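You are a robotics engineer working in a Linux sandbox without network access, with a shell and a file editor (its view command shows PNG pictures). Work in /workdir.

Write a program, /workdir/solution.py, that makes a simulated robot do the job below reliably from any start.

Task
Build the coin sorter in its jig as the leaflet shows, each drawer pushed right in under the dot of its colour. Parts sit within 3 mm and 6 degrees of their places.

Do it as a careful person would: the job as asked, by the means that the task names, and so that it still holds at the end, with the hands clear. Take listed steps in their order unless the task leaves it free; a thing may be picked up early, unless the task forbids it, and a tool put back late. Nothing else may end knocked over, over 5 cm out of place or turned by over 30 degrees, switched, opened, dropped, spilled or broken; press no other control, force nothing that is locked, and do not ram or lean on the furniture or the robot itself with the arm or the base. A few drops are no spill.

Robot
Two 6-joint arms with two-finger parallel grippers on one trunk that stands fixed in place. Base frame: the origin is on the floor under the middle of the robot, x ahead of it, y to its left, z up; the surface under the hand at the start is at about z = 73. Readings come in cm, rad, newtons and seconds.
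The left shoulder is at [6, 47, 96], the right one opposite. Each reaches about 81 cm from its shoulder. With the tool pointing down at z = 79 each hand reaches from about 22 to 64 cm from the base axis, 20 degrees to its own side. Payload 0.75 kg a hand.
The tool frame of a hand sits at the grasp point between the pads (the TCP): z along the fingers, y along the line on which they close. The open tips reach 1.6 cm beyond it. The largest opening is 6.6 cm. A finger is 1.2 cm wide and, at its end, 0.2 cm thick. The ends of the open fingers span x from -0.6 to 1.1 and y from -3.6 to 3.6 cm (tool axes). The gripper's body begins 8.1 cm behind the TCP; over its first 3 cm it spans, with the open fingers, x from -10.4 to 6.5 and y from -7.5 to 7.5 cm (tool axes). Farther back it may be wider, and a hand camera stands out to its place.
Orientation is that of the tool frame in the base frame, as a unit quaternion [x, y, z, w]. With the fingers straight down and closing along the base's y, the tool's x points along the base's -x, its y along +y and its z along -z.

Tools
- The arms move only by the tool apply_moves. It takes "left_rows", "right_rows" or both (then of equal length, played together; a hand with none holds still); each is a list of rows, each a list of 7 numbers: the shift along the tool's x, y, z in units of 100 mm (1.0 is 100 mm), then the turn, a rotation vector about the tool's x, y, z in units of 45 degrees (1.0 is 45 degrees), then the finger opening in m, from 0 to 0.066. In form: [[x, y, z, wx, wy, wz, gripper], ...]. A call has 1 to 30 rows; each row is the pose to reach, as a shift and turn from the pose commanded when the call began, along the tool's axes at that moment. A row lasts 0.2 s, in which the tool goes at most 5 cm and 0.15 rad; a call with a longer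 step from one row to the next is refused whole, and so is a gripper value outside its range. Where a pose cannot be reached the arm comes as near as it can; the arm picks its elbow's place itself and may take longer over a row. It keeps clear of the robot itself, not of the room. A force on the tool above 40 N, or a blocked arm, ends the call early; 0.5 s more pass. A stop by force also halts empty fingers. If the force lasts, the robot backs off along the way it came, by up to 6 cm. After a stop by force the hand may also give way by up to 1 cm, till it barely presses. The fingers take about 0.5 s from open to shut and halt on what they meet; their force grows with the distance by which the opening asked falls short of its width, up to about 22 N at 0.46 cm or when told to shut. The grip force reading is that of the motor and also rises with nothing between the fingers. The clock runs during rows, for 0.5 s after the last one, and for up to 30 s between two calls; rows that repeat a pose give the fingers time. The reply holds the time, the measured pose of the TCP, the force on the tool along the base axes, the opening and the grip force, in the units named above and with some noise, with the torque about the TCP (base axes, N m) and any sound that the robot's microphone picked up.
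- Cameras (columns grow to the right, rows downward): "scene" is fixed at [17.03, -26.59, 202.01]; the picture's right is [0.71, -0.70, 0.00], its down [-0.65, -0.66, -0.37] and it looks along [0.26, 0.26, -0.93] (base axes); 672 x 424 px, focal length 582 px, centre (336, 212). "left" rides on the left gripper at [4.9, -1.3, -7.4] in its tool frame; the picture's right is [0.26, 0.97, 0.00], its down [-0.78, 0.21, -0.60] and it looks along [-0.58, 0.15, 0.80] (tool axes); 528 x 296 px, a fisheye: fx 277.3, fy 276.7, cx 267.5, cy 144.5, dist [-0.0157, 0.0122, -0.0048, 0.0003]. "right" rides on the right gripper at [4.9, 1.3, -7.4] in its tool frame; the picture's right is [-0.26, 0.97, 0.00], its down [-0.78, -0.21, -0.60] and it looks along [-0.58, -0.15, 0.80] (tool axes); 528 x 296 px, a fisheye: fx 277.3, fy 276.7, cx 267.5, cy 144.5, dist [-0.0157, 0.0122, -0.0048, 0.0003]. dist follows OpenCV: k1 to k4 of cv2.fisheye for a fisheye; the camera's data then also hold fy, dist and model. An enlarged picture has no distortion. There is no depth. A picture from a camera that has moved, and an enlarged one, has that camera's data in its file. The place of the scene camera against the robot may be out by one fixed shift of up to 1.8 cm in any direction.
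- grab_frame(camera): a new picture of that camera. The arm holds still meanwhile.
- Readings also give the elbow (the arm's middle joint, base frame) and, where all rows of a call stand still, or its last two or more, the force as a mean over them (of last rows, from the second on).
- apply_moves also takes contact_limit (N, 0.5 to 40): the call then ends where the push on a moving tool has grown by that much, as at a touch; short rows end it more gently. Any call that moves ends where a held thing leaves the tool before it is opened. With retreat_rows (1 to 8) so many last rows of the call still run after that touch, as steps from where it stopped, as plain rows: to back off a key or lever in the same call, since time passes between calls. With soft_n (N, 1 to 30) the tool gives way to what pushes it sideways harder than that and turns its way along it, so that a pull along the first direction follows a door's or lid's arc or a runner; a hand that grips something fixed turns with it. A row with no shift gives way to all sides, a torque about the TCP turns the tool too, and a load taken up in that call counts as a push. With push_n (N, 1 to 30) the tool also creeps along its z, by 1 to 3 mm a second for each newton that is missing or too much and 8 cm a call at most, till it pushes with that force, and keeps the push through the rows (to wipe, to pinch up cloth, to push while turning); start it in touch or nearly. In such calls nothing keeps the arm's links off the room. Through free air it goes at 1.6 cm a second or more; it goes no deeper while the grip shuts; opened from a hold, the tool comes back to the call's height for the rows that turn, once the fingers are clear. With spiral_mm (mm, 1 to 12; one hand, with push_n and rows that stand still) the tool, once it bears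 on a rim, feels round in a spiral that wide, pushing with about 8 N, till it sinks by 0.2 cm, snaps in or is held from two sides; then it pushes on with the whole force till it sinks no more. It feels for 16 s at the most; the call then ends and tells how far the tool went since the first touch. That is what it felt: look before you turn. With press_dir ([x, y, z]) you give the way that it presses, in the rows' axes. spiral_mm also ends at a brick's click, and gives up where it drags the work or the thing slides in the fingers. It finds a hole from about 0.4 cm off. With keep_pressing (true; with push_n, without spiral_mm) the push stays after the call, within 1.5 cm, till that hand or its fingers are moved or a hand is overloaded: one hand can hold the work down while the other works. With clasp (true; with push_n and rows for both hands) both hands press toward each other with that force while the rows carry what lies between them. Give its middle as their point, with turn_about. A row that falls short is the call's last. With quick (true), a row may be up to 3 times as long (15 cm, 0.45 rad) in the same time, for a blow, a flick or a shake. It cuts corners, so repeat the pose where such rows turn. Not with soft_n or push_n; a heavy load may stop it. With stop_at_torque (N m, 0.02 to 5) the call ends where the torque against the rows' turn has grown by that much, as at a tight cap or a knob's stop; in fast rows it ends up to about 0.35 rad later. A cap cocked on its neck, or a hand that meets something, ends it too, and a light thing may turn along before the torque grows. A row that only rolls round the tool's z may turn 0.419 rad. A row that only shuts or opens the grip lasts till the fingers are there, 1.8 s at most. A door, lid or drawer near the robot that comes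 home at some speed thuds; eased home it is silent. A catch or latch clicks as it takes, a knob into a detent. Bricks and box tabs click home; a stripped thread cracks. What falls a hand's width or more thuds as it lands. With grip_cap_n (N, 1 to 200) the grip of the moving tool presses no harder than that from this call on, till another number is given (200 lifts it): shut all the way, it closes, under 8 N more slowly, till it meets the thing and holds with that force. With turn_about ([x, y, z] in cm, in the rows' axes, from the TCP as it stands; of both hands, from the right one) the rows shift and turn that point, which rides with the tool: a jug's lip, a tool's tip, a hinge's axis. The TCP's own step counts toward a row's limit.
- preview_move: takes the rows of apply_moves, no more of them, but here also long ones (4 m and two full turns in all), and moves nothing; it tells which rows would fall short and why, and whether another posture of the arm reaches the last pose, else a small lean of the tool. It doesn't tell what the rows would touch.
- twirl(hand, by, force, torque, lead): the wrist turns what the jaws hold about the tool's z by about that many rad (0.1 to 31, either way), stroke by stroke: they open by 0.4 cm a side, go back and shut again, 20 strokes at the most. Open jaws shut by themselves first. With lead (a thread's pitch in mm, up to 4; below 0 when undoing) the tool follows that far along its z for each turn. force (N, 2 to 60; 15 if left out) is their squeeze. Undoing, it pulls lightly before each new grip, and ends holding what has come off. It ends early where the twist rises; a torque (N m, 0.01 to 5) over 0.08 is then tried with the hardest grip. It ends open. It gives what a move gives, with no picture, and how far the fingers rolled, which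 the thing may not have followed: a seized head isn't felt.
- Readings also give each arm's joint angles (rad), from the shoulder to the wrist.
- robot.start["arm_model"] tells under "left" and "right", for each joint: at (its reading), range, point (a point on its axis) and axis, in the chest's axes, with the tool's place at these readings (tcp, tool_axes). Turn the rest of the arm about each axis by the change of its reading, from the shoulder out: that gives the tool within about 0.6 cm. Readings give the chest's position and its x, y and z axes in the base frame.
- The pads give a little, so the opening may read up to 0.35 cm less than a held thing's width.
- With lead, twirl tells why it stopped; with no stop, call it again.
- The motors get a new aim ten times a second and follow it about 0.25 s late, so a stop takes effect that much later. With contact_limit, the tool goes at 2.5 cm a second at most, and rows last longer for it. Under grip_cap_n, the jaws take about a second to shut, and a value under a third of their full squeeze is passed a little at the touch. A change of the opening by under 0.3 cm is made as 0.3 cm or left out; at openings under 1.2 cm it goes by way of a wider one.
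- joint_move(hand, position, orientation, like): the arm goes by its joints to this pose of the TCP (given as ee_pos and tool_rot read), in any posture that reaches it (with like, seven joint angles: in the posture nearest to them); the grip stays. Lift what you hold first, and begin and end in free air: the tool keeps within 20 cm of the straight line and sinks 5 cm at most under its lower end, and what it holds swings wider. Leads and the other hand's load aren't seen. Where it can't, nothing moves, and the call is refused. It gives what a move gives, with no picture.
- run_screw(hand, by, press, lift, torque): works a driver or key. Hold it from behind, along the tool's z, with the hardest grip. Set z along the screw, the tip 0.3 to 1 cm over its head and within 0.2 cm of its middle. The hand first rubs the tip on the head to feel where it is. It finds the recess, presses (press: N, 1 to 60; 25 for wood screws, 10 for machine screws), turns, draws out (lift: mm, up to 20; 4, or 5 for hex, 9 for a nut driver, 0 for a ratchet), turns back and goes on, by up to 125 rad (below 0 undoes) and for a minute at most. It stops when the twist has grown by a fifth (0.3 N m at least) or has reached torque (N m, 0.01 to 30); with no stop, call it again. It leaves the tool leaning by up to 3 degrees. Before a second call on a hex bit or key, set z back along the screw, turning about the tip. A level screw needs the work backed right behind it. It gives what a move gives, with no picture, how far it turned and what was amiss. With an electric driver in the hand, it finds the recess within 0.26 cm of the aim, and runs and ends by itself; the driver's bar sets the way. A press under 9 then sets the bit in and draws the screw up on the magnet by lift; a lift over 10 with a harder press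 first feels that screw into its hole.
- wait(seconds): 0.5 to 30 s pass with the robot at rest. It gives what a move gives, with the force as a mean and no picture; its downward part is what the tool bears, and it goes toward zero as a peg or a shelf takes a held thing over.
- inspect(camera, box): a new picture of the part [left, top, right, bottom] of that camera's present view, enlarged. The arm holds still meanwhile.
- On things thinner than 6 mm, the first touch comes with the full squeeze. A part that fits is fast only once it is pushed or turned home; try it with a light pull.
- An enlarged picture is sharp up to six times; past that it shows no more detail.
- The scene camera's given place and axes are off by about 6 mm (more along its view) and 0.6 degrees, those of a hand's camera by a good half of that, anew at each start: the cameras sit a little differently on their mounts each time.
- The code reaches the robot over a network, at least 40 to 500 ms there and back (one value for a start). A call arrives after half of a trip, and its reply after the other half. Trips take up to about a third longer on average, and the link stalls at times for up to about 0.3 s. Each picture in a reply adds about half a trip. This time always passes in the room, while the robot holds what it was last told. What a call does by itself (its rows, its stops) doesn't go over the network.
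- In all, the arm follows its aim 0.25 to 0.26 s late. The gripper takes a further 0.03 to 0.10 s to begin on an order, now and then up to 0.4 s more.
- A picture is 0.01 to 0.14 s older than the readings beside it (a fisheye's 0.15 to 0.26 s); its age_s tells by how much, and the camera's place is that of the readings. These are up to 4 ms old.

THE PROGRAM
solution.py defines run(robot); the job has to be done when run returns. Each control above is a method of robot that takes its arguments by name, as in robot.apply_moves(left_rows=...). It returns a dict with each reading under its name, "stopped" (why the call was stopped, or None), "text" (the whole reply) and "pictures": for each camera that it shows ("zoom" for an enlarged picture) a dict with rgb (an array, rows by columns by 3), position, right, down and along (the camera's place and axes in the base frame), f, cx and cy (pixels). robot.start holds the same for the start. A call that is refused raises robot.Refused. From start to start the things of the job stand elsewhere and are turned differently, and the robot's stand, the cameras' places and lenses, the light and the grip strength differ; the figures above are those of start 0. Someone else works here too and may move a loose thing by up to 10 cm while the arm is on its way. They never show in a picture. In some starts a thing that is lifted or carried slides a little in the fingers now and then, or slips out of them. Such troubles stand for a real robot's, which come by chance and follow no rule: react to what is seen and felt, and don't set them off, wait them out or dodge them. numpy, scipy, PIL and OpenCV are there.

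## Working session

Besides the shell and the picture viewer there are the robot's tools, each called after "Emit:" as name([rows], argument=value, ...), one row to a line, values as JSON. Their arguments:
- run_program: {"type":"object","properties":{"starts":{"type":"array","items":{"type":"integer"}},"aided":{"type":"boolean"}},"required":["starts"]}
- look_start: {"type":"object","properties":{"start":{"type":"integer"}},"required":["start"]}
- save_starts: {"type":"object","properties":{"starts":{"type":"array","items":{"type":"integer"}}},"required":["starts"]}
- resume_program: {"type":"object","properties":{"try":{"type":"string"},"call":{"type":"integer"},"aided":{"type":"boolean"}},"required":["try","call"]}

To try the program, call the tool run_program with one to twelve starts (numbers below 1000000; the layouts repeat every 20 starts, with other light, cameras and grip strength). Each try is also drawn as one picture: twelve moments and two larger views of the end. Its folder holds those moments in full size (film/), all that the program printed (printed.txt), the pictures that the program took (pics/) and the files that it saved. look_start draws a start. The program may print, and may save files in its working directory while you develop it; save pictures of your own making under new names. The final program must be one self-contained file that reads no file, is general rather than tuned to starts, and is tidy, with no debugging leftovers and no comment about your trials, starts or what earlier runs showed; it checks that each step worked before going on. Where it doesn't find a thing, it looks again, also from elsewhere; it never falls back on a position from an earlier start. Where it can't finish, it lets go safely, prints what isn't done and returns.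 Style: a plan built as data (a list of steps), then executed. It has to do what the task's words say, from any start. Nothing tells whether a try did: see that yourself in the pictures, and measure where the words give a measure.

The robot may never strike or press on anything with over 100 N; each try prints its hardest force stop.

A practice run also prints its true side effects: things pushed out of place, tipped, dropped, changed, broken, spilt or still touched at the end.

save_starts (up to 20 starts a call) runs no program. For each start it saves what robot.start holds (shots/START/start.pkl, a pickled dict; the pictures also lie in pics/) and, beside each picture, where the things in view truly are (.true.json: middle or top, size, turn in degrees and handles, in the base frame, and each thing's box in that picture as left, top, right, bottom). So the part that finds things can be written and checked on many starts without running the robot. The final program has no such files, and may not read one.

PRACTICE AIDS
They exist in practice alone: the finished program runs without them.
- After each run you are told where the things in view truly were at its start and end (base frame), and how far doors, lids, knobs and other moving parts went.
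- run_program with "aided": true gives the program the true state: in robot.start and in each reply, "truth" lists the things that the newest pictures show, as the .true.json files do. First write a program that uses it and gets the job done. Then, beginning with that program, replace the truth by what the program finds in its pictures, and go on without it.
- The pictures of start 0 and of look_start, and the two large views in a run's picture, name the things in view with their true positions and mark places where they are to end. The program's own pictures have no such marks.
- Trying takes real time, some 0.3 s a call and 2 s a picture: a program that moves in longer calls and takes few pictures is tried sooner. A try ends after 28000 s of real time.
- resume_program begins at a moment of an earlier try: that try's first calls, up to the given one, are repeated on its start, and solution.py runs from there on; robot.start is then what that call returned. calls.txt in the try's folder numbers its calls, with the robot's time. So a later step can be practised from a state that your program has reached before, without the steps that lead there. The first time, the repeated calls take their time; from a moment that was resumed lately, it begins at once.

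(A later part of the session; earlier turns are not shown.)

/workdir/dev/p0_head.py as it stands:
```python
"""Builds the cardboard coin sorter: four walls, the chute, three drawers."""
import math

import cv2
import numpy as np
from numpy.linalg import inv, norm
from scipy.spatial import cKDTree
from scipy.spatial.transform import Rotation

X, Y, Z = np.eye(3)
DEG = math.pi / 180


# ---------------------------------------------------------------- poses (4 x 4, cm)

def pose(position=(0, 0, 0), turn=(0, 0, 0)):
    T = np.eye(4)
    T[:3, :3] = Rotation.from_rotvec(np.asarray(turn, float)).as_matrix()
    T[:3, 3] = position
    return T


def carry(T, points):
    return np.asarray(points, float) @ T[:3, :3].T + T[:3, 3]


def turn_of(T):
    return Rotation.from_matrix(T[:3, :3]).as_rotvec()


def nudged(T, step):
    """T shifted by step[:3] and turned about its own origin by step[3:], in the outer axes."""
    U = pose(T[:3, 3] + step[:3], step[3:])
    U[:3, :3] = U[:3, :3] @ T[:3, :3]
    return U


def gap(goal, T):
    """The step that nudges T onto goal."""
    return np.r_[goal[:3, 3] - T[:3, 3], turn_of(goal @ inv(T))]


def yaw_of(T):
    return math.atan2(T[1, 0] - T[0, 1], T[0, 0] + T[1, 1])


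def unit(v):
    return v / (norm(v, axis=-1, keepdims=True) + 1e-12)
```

```bash
cd /workdir; ls; ls dev runs; wc -l dev/*.py; cat dev/mk.sh
```

```text
dev
mont.py
pics
runs
shots
solution.py
start0
dev:
G.pkl
arm_dev.py
base0.py
blob.py
cams.pkl
dbg.py
e1.py
e2.py
e3.py
e4.py
embed.py
fine.npy
gridfit.py
hand4.pkl
mk.sh
old_p5.py
p0_head.py
p1_shapes.py
p2_vision.py
p3_arm.py
p4_world.py
p5_steps.py
pfit.py
replay.py
scams.pkl
shapes_dev.py
t1.py
t10.py
t11.py
t12.py
t13.py
t14.py
t15.py
t16.py
t2.py
t3.py
t4.py
t5.py
t6.py
t7.py
t8.py
t9.py
util.py
vdev.py

runs:
002_start1
002_start7
003_start0
004_start0
005_start0
006_start0
007_start0
008_start0
009_start0
010_start0
011_start0
012_start0
013_start0
014_start1
014_start10
014_start12
014_start15
014_start3
014_start5
015_start15
015_start2
    21 dev/arm_dev.py
    57 dev/base0.py
     1 dev/blob.py
    45 dev/dbg.py
    21 dev/e1.py
    37 dev/e2.py
    41 dev/e3.py
    19 dev/e4.py
     5 dev/embed.py
    49 dev/gridfit.py
   115 dev/old_p5.py
    49 dev/p0_head.py
   145 dev/p1_shapes.py
   350 dev/p2_vision.py
   224 dev/p3_arm.py
   230 dev/p4_world.py
   436 dev/p5_steps.py
    36 dev/pfit.py
    17 dev/replay.py
    82 dev/shapes_dev.py
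    21 dev/t1.py
    14 dev/t10.py
    24 dev/t11.py
    17 dev/t12.py
    14 dev/t13.py
    22 dev/t14.py
    17 dev/t15.py
    15 dev/t16.py
    38 dev/t2.py
    33 dev/t3.py
    18 dev/t4.py
    23 dev/t5.py
    23 dev/t6.py
    19 dev/t7.py
    33 dev/t8.py
    18 dev/t9.py
    31 dev/util.py
    18 dev/vdev.py
  2378 total
#!/bin/sh
cd /workdir/dev; cat p0_head.py p1_shapes.py p2_vision.py p3_arm.py p4_world.py "$@" > ../solution.py; cd ..; python3 -c "import solution"
```

```bash
cd /workdir/dev; cat p0_head.py p1_shapes.py p2_vision.py
```

```text
"""Builds the cardboard coin sorter: four walls, the chute, three drawers."""
import math

import cv2
import numpy as np
from numpy.linalg import inv, norm
from scipy.spatial import cKDTree
from scipy.spatial.transform import Rotation

X, Y, Z = np.eye(3)
DEG = math.pi / 180


# ---------------------------------------------------------------- poses (4 x 4, cm)

def pose(position=(0, 0, 0), turn=(0, 0, 0)):
    T = np.eye(4)
    T[:3, :3] = Rotation.from_rotvec(np.asarray(turn, float)).as_matrix()
    T[:3, 3] = position
    return T


def carry(T, points):
    return np.asarray(points, float) @ T[:3, :3].T + T[:3, 3]


def turn_of(T):
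    return Rotation.from_matrix(T[:3, :3]).as_rotvec()


def nudged(T, step):
    """T shifted by step[:3] and turned about its own origin by step[3:], in the outer axes."""
    U = pose(T[:3, 3] + step[:3], step[3:])
    U[:3, :3] = U[:3, :3] @ T[:3, :3]
    return U


def gap(goal, T):
    """The step that nudges T onto goal."""
    return np.r_[goal[:3, 3] - T[:3, 3], turn_of(goal @ inv(T))]


def yaw_of(T):
    return math.atan2(T[1, 0] - T[0, 1], T[0, 0] + T[1, 1])


def unit(v):
    return v / (norm(v, axis=-1, keepdims=True) + 1e-12)



# ---------------------------------------------------------------- materials

OTHER, MAT, BLUE, DARKBLUE, SLOT, CARD, FLUTE, WOOD, GREY, RED, YELLOW, WHITE, RAMP, BLACK, SHADE = range(15)
MAT_RGB = (75, 100, 92)
# Ranges of warmth, greenness and log brightness, once the mat has been brought to MAT_RGB.
LOOKS = {
    OTHER: ((-.03, .05), (-.03, .04), (0, 1.5)),
    MAT: ((-.10, -.03), (.10, .19), (-.9, .4)),
    BLUE: ((-.42, -.2), (-.17, -.04), (-.1, 1)),
    DARKBLUE: ((-.5, -.13), (-.2, 0), (-1.6, -.45)),
    SLOT: ((-.5, .25), (-.25, .1), (-4, -.6)),
    CARD: ((.1, .25), (-.02, .07), (-1.3, .8)),
    FLUTE: ((.05, .25), (-.02, .08), (-1.6, .9)),
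    WOOD: ((.07, .25), (-.02, .07), (-.5, 1.2)),
    GREY: ((-.04, .03), (-.04, .03), (-1.2, .8)),
    RED: ((.25, .8), (-.8, -.2), (-2, .6)),
    YELLOW: ((.29, .6), (.03, .25), (-1.2, .8)),
    WHITE: ((-.02, .06), (-.03, .04), (-.6, 1.2)),
    RAMP: ((-.03, .05), (-.03, .03), (.2, 1.3)),
    BLACK: ((-.08, .08), (-.06, .06), (-3, -.75)),
    SHADE: ((.03, .3), (-.05, .08), (-3, 0)),
}
FAMILY = np.arange(len(LOOKS))
FAMILY[[FLUTE, WOOD, SHADE]] = CARD
FAMILY[[WHITE, RAMP, GREY]] = OTHER


# ---------------------------------------------------------------- solids, as lists of (corners, material)

def flat(outline, axis, level):
    return np.insert(np.asarray(outline, float), axis, level, axis=1)


def normal_of(corners):
    return unit(np.cross(corners, np.roll(corners, -1, 0)).sum(0))


def facing(corners, direction):
    return corners if normal_of(corners) @ direction > 0 else corners[::-1]


def loft(rings, face, rim=None):
    if normal_of(rings[0]) @ (rings[-1].mean(0) - rings[0].mean(0)) < 0:
        rings = [ring[::-1] for ring in rings]
    sides = [(np.array([a[k - 1], a[k], b[k], b[k - 1]]), face if rim is None else rim)
             for a, b in zip(rings, rings[1:]) for k in range(len(a))]
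    return [(rings[0][::-1], face), (rings[-1], face)] + sides


def plate(outline, axis, low, high, face, rim=None):
    return loft([flat(outline, axis, low), flat(outline, axis, high)], face, rim)


def decal(outline, axis, level, side, material):
    return [(facing(flat(outline, axis, level + 0.003 * side), side * np.eye(3)[axis]), material)]


def rect(a0, a1, b0, b1):
    return [(a0, b0), (a1, b0), (a1, b1), (a0, b1)]


def block(x0, x1, y0, y1, height, material):
    return plate(rect(x0, x1, y0, y1), 2, 0, height, material)


def circle(a, b, radius, count=16):
    return [(a + radius * math.cos(t), b + radius * math.sin(t)) for t in np.arange(count) * 2 * math.pi / count]


def rounded(a, b, radius):
    return [(sa * (a - radius) + radius * math.cos(t), sb * (b - radius) + radius * math.sin(t))
            for k, (sa, sb) in enumerate(((1, 1), (-1, 1), (-1, -1), (1, -1)))
            for t in (k + np.arange(4) / 3) * math.pi / 2]


# ---------------------------------------------------------------- the kit (x: to the rail, y: to the high end)

SLOTS = (8.7, 2.9, -2.9, -8.7)
DOTS = {WHITE: (5.8, 0.62), YELLOW: (0.0, 0.71), RED: (-5.8, 0.83)}  # place along the chute, radius
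DECK, RAIL, TAB, NOTCH_FLOOR, NOTCH_DEPTH = 1.8, 4.37, 1.1, 6.5, 1.2
TABLE, BOARD = 73.0, 2.0  # the table's height, the board's thickness
JIG_ON_MAT = pose((-1, 0, 0))
GRID = np.array([(x - .02, y, 0, 0, 1, 0) for x in range(-15, 16, 2) for y in np.arange(-30.8, 31, .4)
                 if abs(y % 2 - 1) > .3]
                + [(x, y - .03, 0, 1, 0, 0) for y in range(-31, 32, 2) for x in np.arange(-14.8, 15, .4)
                   if abs(x % 2 - 1) > .3])


def mat_solids():
    return [[(flat(rect(-16, 16, -32, 32), 2, 0), MAT)]]


def plinth_solids():
    outline = rounded(5.5, 10.5, 0.6)
    return ([plate(outline, 2, 0, 0.65, SHADE), plate(outline, 2, 0.65, DECK, BLUE, DARKBLUE),
             plate(rect(RAIL, 5.08, -9.5, 9.5), 2, DECK, 3.0, WOOD)]
            + [decal(rect(-2.53, 2.53, y - 0.28, y + 0.28), 2, DECK, 1, SLOT) for y in SLOTS])


def jig_solids():
    return ([block(5.55 * s, 6.13 * s, -6.3, 6.3, 1.0, GREY) for s in (1, -1)]
            + [block(-3.27, 3.27, 10.57 * s, 11.15 * s, 1.0, GREY) for s in (1, -1)])


def rack_solids():
    return [block(-2.5, 2.5, 0.285 * s, 0.86 * s, 1.4, GREY) for s in (1, -1)]


def wall_solids():
    half = [(2.3, 0), (2.5, 0.4), (2.5, TAB), (4.3, TAB), (4.3, 7.9), (2.25, 7.9), (2.05, 7.5), (2.05, NOTCH_FLOOR)]
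    return [plate(half + [(-x, z) for x, z in half[::-1]], 1, -0.25, 0.25, CARD, FLUTE)]


def chute_top(y):
    return 3.8 + max(y + 4.08, 0) * 0.4


def chute_solids():
    side = [(10.3, 0)] + [(y, chute_top(y)) for y in (10.3, -4.08, -10.3)] + [(-10.3, 0)]
    for y in SLOTS[::-1]:
        notch = [(0.47, 0), (0.29, 0.4), (0.29, NOTCH_DEPTH)]
        side += [(y - a, z) for a, z in notch] + [(y + a, z) for a, z in notch[::-1]]
    solids = [plate(side, 0, x, x + 0.5, CARD, FLUTE) for x in (-2.0, 1.5)]
    solids.append(plate(rect(-1.5, 1.5, 1.4, 3.8), 1, -10.3, -9.8, CARD, FLUTE))
    solids.append(plate(rect(-1.5, 1.5, 1.6, 8.57), 1, 9.8, 10.3, CARD, FLUTE))
    for ends in ((10.0, 7.19), (4.58, 1.54), (-1.31, -4.16)):
        ramp = [(y, chute_top(y) - 0.855) for y in ends] + [(y, chute_top(y) - 1.055) for y in ends[::-1]]
        solids.append(plate(ramp, 0, -1.5, 1.5, RAMP))
    return solids + [decal(circle(y, 2.17, radius), 0, x, s, colour) for colour, (y, radius) in DOTS.items()
                     for x, s in ((-2.0, -1), (-1.5, 1), (1.5, -1), (2.0, 1))]


def drawer_solids(colour):
    knob = [flat(circle(0, 2.0, radius, 10), 0, -4 - out) for radius, out in ((0.5, 0), (0.71, 0.95), (0.57, 1.3))]
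    return ([plate(rect(-4, 4, -2.55, 2.55), 2, 0, 0.3, colour, SHADE), loft(knob, WOOD)]
            + [plate(rect(-4, 3.7, 0.3, 3.6), 1, y, y + 0.3, colour, FLUTE) for y in (-2.55, 2.25)]
            + [plate(rect(-2.25, 2.25, 0.3, 3.6), 0, x, x + 0.3, colour, FLUTE) for x in (-4, 3.7)])


def finger_solids(side):
    sections = ((1.48, -0.1, 0.9, 0, 0.17), (-4, -2.14, 1.92, 0.55, 2.6), (-8, -2.7, 2, 1, 2.6))
    blade = [flat(rect(x0, x1, side * y0, side * y1), 2, z) for z, x0, x1, y0, y1 in sections]
    return [loft(blade, BLACK), plate(circle(1.92, -5.11, 0.85, 12), 1, side * 0.78, side * 2.6, BLACK)]

# ---------------------------------------------------------------- pictures

def spots_on(corners, step):
    """Evenly spread points inside a flat face."""
    along = unit(corners[1] - corners[0])
    axes = np.array([along, np.cross(normal_of(corners), along)])
    outline = np.float32((corners - corners[0]) @ axes.T)
    low, size = outline.min(0), np.ptp(outline, axis=0)
    counts = np.maximum(1, (size / step).round().astype(int))
    lattice = low + (np.indices(counts).reshape(2, -1).T + 0.5) / counts * size
    inside = [cv2.pointPolygonTest(outline, tuple(map(float, point)), False) > 0 for point in lattice]
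    return corners[0] + lattice[inside] @ axes


class Shape:
    """A rigid thing as flat faces, with points along its edges and the faces that meet there."""

    def __init__(self, *solids):
        self.faces, self.material, points, tangents, sides = [], [], [], [], []
        for solid in solids:
            first = len(self.faces)
            owner = {}
            for corners, material in solid:
                for a, b in zip(corners, np.roll(corners, -1, 0)):
                    owner[tuple(a.round(4)), tuple(b.round(4))] = len(self.faces)
                self.faces.append(corners)
                self.material.append(material)
            for face, corners in enumerate(self.faces[first:], first):
                for a, b in zip(corners, np.roll(corners, -1, 0)):
                    count = math.ceil(norm(b - a) / 0.16)
                    points.append(a + np.outer((np.arange(count) + 0.5) / count, b - a))
                    tangents += [unit(b - a)] * count
                    sides += [(face, owner.get((tuple(b.round(4)), tuple(a.round(4))), -1))] * count
        self.points, self.tangents, self.sides = np.vstack(points), np.array(tangents), np.array(sides)
        self.normals = np.array([normal_of(corners) for corners in self.faces])
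        self.anchors = np.array([corners[0] for corners in self.faces])
        self.corners = np.vstack(self.faces)
        self.starts = np.cumsum([0] + [len(corners) for corners in self.faces])
        spots = [spots_on(corners, 0.45) for corners in self.faces]
        self.spots, self.spot_face = np.vstack(spots), np.repeat(range(len(spots)), [len(s) for s in spots])
        cloud = np.vstack([self.points, self.spots])
        self.cloud = cloud[np.unique((cloud / 0.3).round(), axis=0, return_index=True)[1]]

    def turned_to(self, eye):
        return ((eye - self.anchors) * self.normals).sum(1) > 1e-3


class Body:
    """A shape at a pose in the mat's frame."""

    def __init__(self, name, shape, T):
        self.name, self.shape, self.T = name, shape, T


def in_front(corners, near=0.4):
    kept = []
    for a, b in zip(corners, np.roll(corners, -1, 0)):
        if a[2] >= near:
            kept.append(a)
        if (a[2] >= near) != (b[2] >= near):
            kept.append(a + (b - a) * (near - a[2]) / (b[2] - a[2]))
    return np.array(kept)


def sample(image, uv):
    uv = (uv - 0.5).astype(np.float32)
    return cv2.remap(image, uv[..., 0], uv[..., 1], cv2.INTER_LINEAR, borderMode=cv2.BORDER_REPLICATE)


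class View:
    """An undistorted picture and its camera's pose in the mat's frame."""

    def __init__(self, picture, T, gains):
        self.rgb = np.asarray(picture["rgb"], np.float32)
        self.f, self.centre = picture["f"], np.array([picture["cx"], picture["cy"]])
        self.size = np.array(self.rgb.shape[1::-1])
        self.T, self.hands = T, []
        self.set_gains(gains)

    def set_gains(self, gains):
        self.gains = gains
        self.even = cv2.GaussianBlur(self.rgb * np.float32(gains), (0, 0), 0.7)
        r, g, b = cv2.split(cv2.GaussianBlur(self.even, (0, 0), 0.8))
        total = r + g + b + 3
        self.traits = ((r - b) / total, (2 * g - r - b) / total, np.log(total / sum(MAT_RGB)))
        self.likes = {}

    def like(self, material):
        """For each pixel, how much it looks like the material, from 0 to 1."""
        if material not in self.likes:
            far = sum((np.maximum(np.maximum(low - trait, trait - high), 0) / soft) ** 2
                      for trait, (low, high), soft in zip(self.traits, LOOKS[material], (0.025, 0.025, 0.15)))
            self.likes[material] = np.exp(-0.5 * far)
        return self.likes[material]

    def agreement(self, material):
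        """For each pixel, how much it looks like what the map of materials has there."""
        result = np.zeros(material.shape, np.float32)
        for kind in np.flatnonzero(np.bincount(material.ravel())):
            result[material == kind] = self.like(kind)[material == kind]
        return result

    def balance(self, bodies=None):
        """Sets the colour gains so that the mat has its usual colour; with no bodies, the greenest part is the mat."""
        warmth, greenness, _ = self.traits
        if bodies is None:
            greenness = cv2.medianBlur(greenness * (warmth < 0.12), 5)
            mat = greenness >= np.percentile(greenness, 96)
        else:
            mat = (self.render(bodies)[1] == MAT) & (greenness > 0.07) & (abs(warmth + 0.06) < 0.07)
        if mat.sum() > 1500:
            colour = np.median(self.rgb[mat], 0)
            lit = np.percentile(self.rgb[mat].sum(1), 70) / colour.sum()
            self.set_gains(np.array(MAT_RGB) / (colour * lit))

    def project(self, points):
        local = carry(inv(self.T), points)
        depth = np.maximum(local[..., 2], 1e-3)
        return local[..., :2] / depth[..., None] * self.f + self.centre, depth

    def inside(self, uv, margin):
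        return ((uv > margin) & (uv < self.size - margin)).all(-1)

    def cover(self, image, points, places, nearness=None):
        """For each place (x, y, yaw), the mean of the image over the points put there; hidden ones count 0."""
        ground = (places[:, :1] + 1j * places[:, 1:2]) + np.exp(1j * places[:, 2:]) * (points[:, 0] + 1j * points[:, 1])
        uv, depth = self.project(np.dstack(np.broadcast_arrays(ground.real, ground.imag, points[:, 2])))
        seen = self.inside(uv, 1)
        if nearness is not None:
            seen &= sample(nearness, uv) * (depth - 0.6) < 1
        return (sample(image, uv) * seen).mean(1)

    def render(self, bodies, under=None):
        """Nearness (1 / depth), material and body number of what each pixel should show.

        The bodies are drawn with the hands, or into the maps of an earlier rendering."""
        number = np.full(self.size[::-1], -1, np.int8)
        if under is None:
            under, bodies = (np.zeros(number.shape, np.float32), np.zeros(number.shape, np.uint8)), bodies + self.hands
        nearness, material = under[0].copy(), under[1].copy()
        xs, ys = (np.float32((np.arange(n) + 0.5 - c) / self.f) for n, c in zip(self.size, self.centre))
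        for index, body in enumerate(bodies):
            shape, M = body.shape, inv(self.T) @ body.T
            corners, normals = carry(M, shape.corners), shape.normals @ M[:3, :3].T
            for face in np.flatnonzero(shape.turned_to(inv(M)[:3, 3])):
                ring = corners[shape.starts[face]:shape.starts[face + 1]]
                a, b, c = np.float32(normals[face] / (normals[face] @ ring[0]))
                if ring[:, 2].min() < 0.4:
                    ring = in_front(ring)
                    if len(ring) < 3:
                        continue
                uv = ring[:, :2] / ring[:, 2:] * self.f + self.centre - 0.5
                x0, y0 = np.maximum(uv.min(0), 0).astype(int)
                x1, y1 = np.minimum(uv.max(0) + 2, self.size).astype(int)
                if x1 <= x0 or y1 <= y0:
                    continue
                mask = np.zeros((y1 - y0, x1 - x0), np.uint8)
                cv2.fillPoly(mask, [((uv - (x0, y0)) * 8).round().astype(np.int32)], 1, shift=3)
                here = np.minimum(a * xs[x0:x1] + b * ys[y0:y1, None] + c, 1 / ring[:, 2].min())
                mask = (mask > 0) & (here > nearness[y0:y1, x0:x1])
                nearness[y0:y1, x0:x1][mask] = here[mask]
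                material[y0:y1, x0:x1][mask] = shape.material[face]
                number[y0:y1, x0:x1][mask] = index
        return nearness, material, number

    def across(self, points, tangents):
        """Pixels of the points, and the unit vectors across their edges."""
        uv, depth = self.project(points)
        along = unit(self.project(points + 0.01 * tangents)[0] - uv)
        return uv, along[:, ::-1] * (1, -1), depth

    def edges(self, bodies, index, maps):
        """The visible points of a body's edges that part two unlike materials."""
        nearness, material, number = maps
        shape, T = bodies[index].shape, bodies[index].T
        front = np.append(shape.turned_to(carry(inv(T), self.T[:3, 3])), False)
        own, twin = shape.sides.T
        picked = np.flatnonzero(front[own] & (~front[twin] | (own < twin)))
        points, tangents = carry(T, shape.points[picked]), shape.tangents[picked] @ T[:3, :3].T
        uv, normal, depth = self.across(points, tangents)
        ok = self.inside(uv, 6) & (depth > 1)
        picked, points, uv, normal, depth = picked[ok], points[ok], uv[ok], normal[ok], depth[ok]
        (iu, iv), (ou, ov), (cu, cv) = ((uv + k * normal).astype(int).T for k in (2.5, -2.5, -1))
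        inner, outer = material[iv, iu], material[ov, ou]
        ok = (number[iv, iu] == index) & (FAMILY[inner] != FAMILY[outer])
        ok &= nearness[cv, cu] * (depth - 0.1 - 6 * depth / self.f) < 1
        cell = (uv // 5).astype(int) @ (1, 1000) + 10 ** 6 * own[picked]
        keep = np.flatnonzero(ok)[np.unique(cell[ok], return_index=True)[1]]
        return Marks(self, points[keep], uv[keep], normal[keep], inner[keep], outer[keep], picked[keep])

    def grid(self, maps):
        """The points of the mat's grid lines that are in plain sight."""
        clear = cv2.erode(np.uint8((maps[1] == MAT) & (self.like(MAT) > 0.3)), np.ones((9, 9), np.uint8))
        uv, normal, depth = self.across(GRID[:, :3], GRID[:, 3:])
        ok = np.flatnonzero(self.inside(uv, 8) & (depth > 1) & (depth < self.f / 9))
        ok = ok[clear[uv[ok, 1].astype(int), uv[ok, 0].astype(int)] > 0]
        ok = ok[np.unique((uv[ok] // 9).astype(int) @ (1, 1000), return_index=True)[1]]
        return Marks(self, GRID[ok, :3], uv[ok], normal[ok], None, None, ok)


class Marks:
    """Points of the model in one view, and how well the picture fits each at offsets across it."""

    def __init__(self, view, points, uv, normal, inner, outer, index):
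        self.view, self.points, self.uv, self.normal = view, points, uv, normal
        self.inner, self.outer, self.index = inner, outer, index

    def profile(self, image, reach, which=slice(None)):
        uv, normal = self.uv[which], self.normal[which]
        line = uv[:, None] + np.arange(-reach, reach + 1)[:, None] * normal[:, None]
        along = normal[:, None, ::-1] * (1, -1)
        return np.mean([sample(image, line + k * along) for k in (-2, 0, 2)], 0)

    def search(self, reach):
        """Sets fit (per point and offset) and offset (the same, refined below a pixel)."""
        steps = np.arange(-reach, reach + 1)
        self.fit = np.zeros((len(self.uv), len(steps)))
        self.offset = self.fit + steps
        if not len(self.uv):
            return self
        colour = self.profile(self.view.even, reach + 4)
        at = lambda a, k: a[:, 4 + k:a.shape[1] - 4 + k]
        if self.inner is None:
            light = np.log(colour.sum(2) + 10)
            low, peak, high = (at(light, k) - (at(light, k - 3) + at(light, k + 3)) / 2 for k in (-1, 0, 1))
            ridge = at(light, 0) - np.maximum(at(light, -4), at(light, 4))
            self.fit = 0.7 * np.clip(ridge / 0.04, 0, 1) ** 2
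        else:
            for materials, sign in ((self.inner, 1), (self.outer, -1)):
                for material in np.unique(materials):
                    which = materials == material
                    like = self.profile(self.view.like(material), reach + 4, which)
                    step = at(like, 3) + at(like, 4) - at(like, -3) - at(like, -4)
                    self.fit[which] += sign * step / 4
            self.fit = np.clip(self.fit * 1.2, 0, 1) ** 2
            contrast = unit(at(colour, 3) - at(colour, -3))
            low, peak, high = (((at(colour, k + 1) - at(colour, k - 1)) * contrast).sum(2) for k in (-1, 0, 1))
            self.fit *= np.clip(peak / 6, 0, 1)
        self.fit *= (peak >= low) & (peak > high)
        self.offset += np.clip(0.5 * (low - high) / np.minimum(low - 2 * peak + high, -1e-6), -0.5, 0.5)
        return self

    def shifts(self, T):
        """How far each point moves across its edge when T carries it, and the rates per nudge of T."""
        view = self.view
        points = carry(T, self.points)
        uv, depth = view.project(points)
        slope = np.c_[self.normal * view.f, -((uv - view.centre) * self.normal).sum(1)] / depth[:, None]
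        slope = slope @ view.T[:3, :3].T
        return ((uv - self.uv) * self.normal).sum(1), slope, points

    def support(self, T=np.eye(4), within=1.5):
        """The number of points that the picture confirms."""
        near = abs(self.offset - self.shifts(T)[0][:, None]) < within
        return int(((self.fit * near).max(1, initial=0) > 0.15).sum())


def settle(marks, T, prior, stiffness, reach):
    """The pose, near prior, at which the marks (taken at pose T) best meet their edges."""
    back, spread, information = inv(T), reach / 2, stiffness
    while True:
        information, pull = stiffness.copy(), stiffness @ gap(prior, T)
        for m in marks:
            shift, slope, points = m.shifts(T @ back)
            miss = m.offset - shift[:, None]
            weight = m.fit * np.exp(-0.5 * (miss / spread) ** 2)
            total = weight.sum(1)
            miss = (weight * miss).sum(1) / (total + 1e-9)
            weight = np.minimum(total, 1) / max(1.0, spread / 3) ** 2
            rates = np.c_[slope, np.cross(points - T[:3, 3], slope)]
            information += rates.T @ (rates * weight[:, None])
            pull += rates.T @ (weight * miss)
        T = nudged(T, np.linalg.solve(information, pull))
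        if spread <= max(0.8, reach / 12):
            return T, information
        spread *= 0.8


def stiffness_of(shift, turn, axes=np.eye(3)):
    """The weight of a guess that is good to so many cm and degrees along the given axes."""
    both = np.kron(np.eye(2), axes)
    return both @ np.diag(1 / np.r_[np.ones(3) * shift, np.ones(3) * turn * DEG] ** 2) @ both.T


class Fit:
    """A fitted pose: how many edge points confirm it, what share that is, and how sure it is."""

    def __init__(self, marks, moved, information):
        self.count = sum(m.support(moved) for m in marks)
        self.share = self.count / max(1, sum(len(m.uv) for m in marks))
        self.information = information
        self.doubt = np.sqrt(np.diag(inv(information)))

    def __repr__(self):
        return f"{self.count} points, {self.share:.0%}"


def fit_camera(view, bodies, landmarks, shift, turn, reaches):
    """Moves the view's camera till the landmarks and the grid lie where the picture shows them.

    bodies() gives all that is in sight, with what rides on the camera placed anew."""
    prior = view.T
    for reach in reaches:
        scene = bodies()
        maps = view.render(scene)
        marks = [view.edges(scene, k, maps).search(reach) for k, body in enumerate(scene) if body in landmarks]
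        lines = [view.grid(maps).search(reach)] if reach <= 8 else []
        stiffness = stiffness_of(shift, turn)
        T, information = settle(marks + lines, view.T, view.T @ inv(prior) @ view.T, stiffness, reach)
        fit = Fit(marks, T @ inv(view.T), information)
        fit.grid = Fit(lines, T @ inv(view.T), information)
        view.T = view.T @ inv(T) @ view.T
    return fit


def fit_body(views, backdrops, parts, stiffness, reaches):
    """Moves the parts as one, about the first, till the views show them where they are."""
    prior = parts[0].T
    for reach in reaches:
        marks = []
        for view, backdrop in zip(views, backdrops):
            maps = view.render(parts, backdrop)
            marks += [view.edges(parts, k, maps).search(reach) for k in range(len(parts))]
        T, information = settle(marks, parts[0].T, prior, stiffness, reach)
        moved = T @ inv(parts[0].T)
        for part in parts:
            part.T = moved @ part.T
    return Fit(marks, moved, information)


def lattice(*axes):
    return np.stack(np.meshgrid(*axes, indexing="ij"), -1).reshape(-1, len(axes))


def best_places(score, centre, span, step, count=1):
    """The few best places (x, y, yaw) within span of the centre, each as (score, pose)."""
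    step = np.array(step)
    places = centre + lattice(*(np.arange(-a, a + b / 2, b) for a, b in zip(span, step)))
    scores = np.concatenate([score(some) for some in np.array_split(places, len(places) // 2000 + 1)])
    around, found = lattice(*[np.arange(-2, 3)] * 3) * step, []
    for _ in range(count):
        place = places[scores.argmax()]
        apart = np.c_[places[:, :2] - place[:2], np.angle(np.exp(1j * (places[:, 2] - place[2])))]
        scores[(abs(apart) < 2.5 * step).all(1)] = -np.inf
        for scale in (0.5, 0.25, 0.1):
            near = place + scale * around
            place = near[score(near).argmax()]
        found.append((score(place[None])[0], pose((*place[:2], 0), Z * place[2])))
    return sorted(found, key=lambda pair: -pair[0])
```

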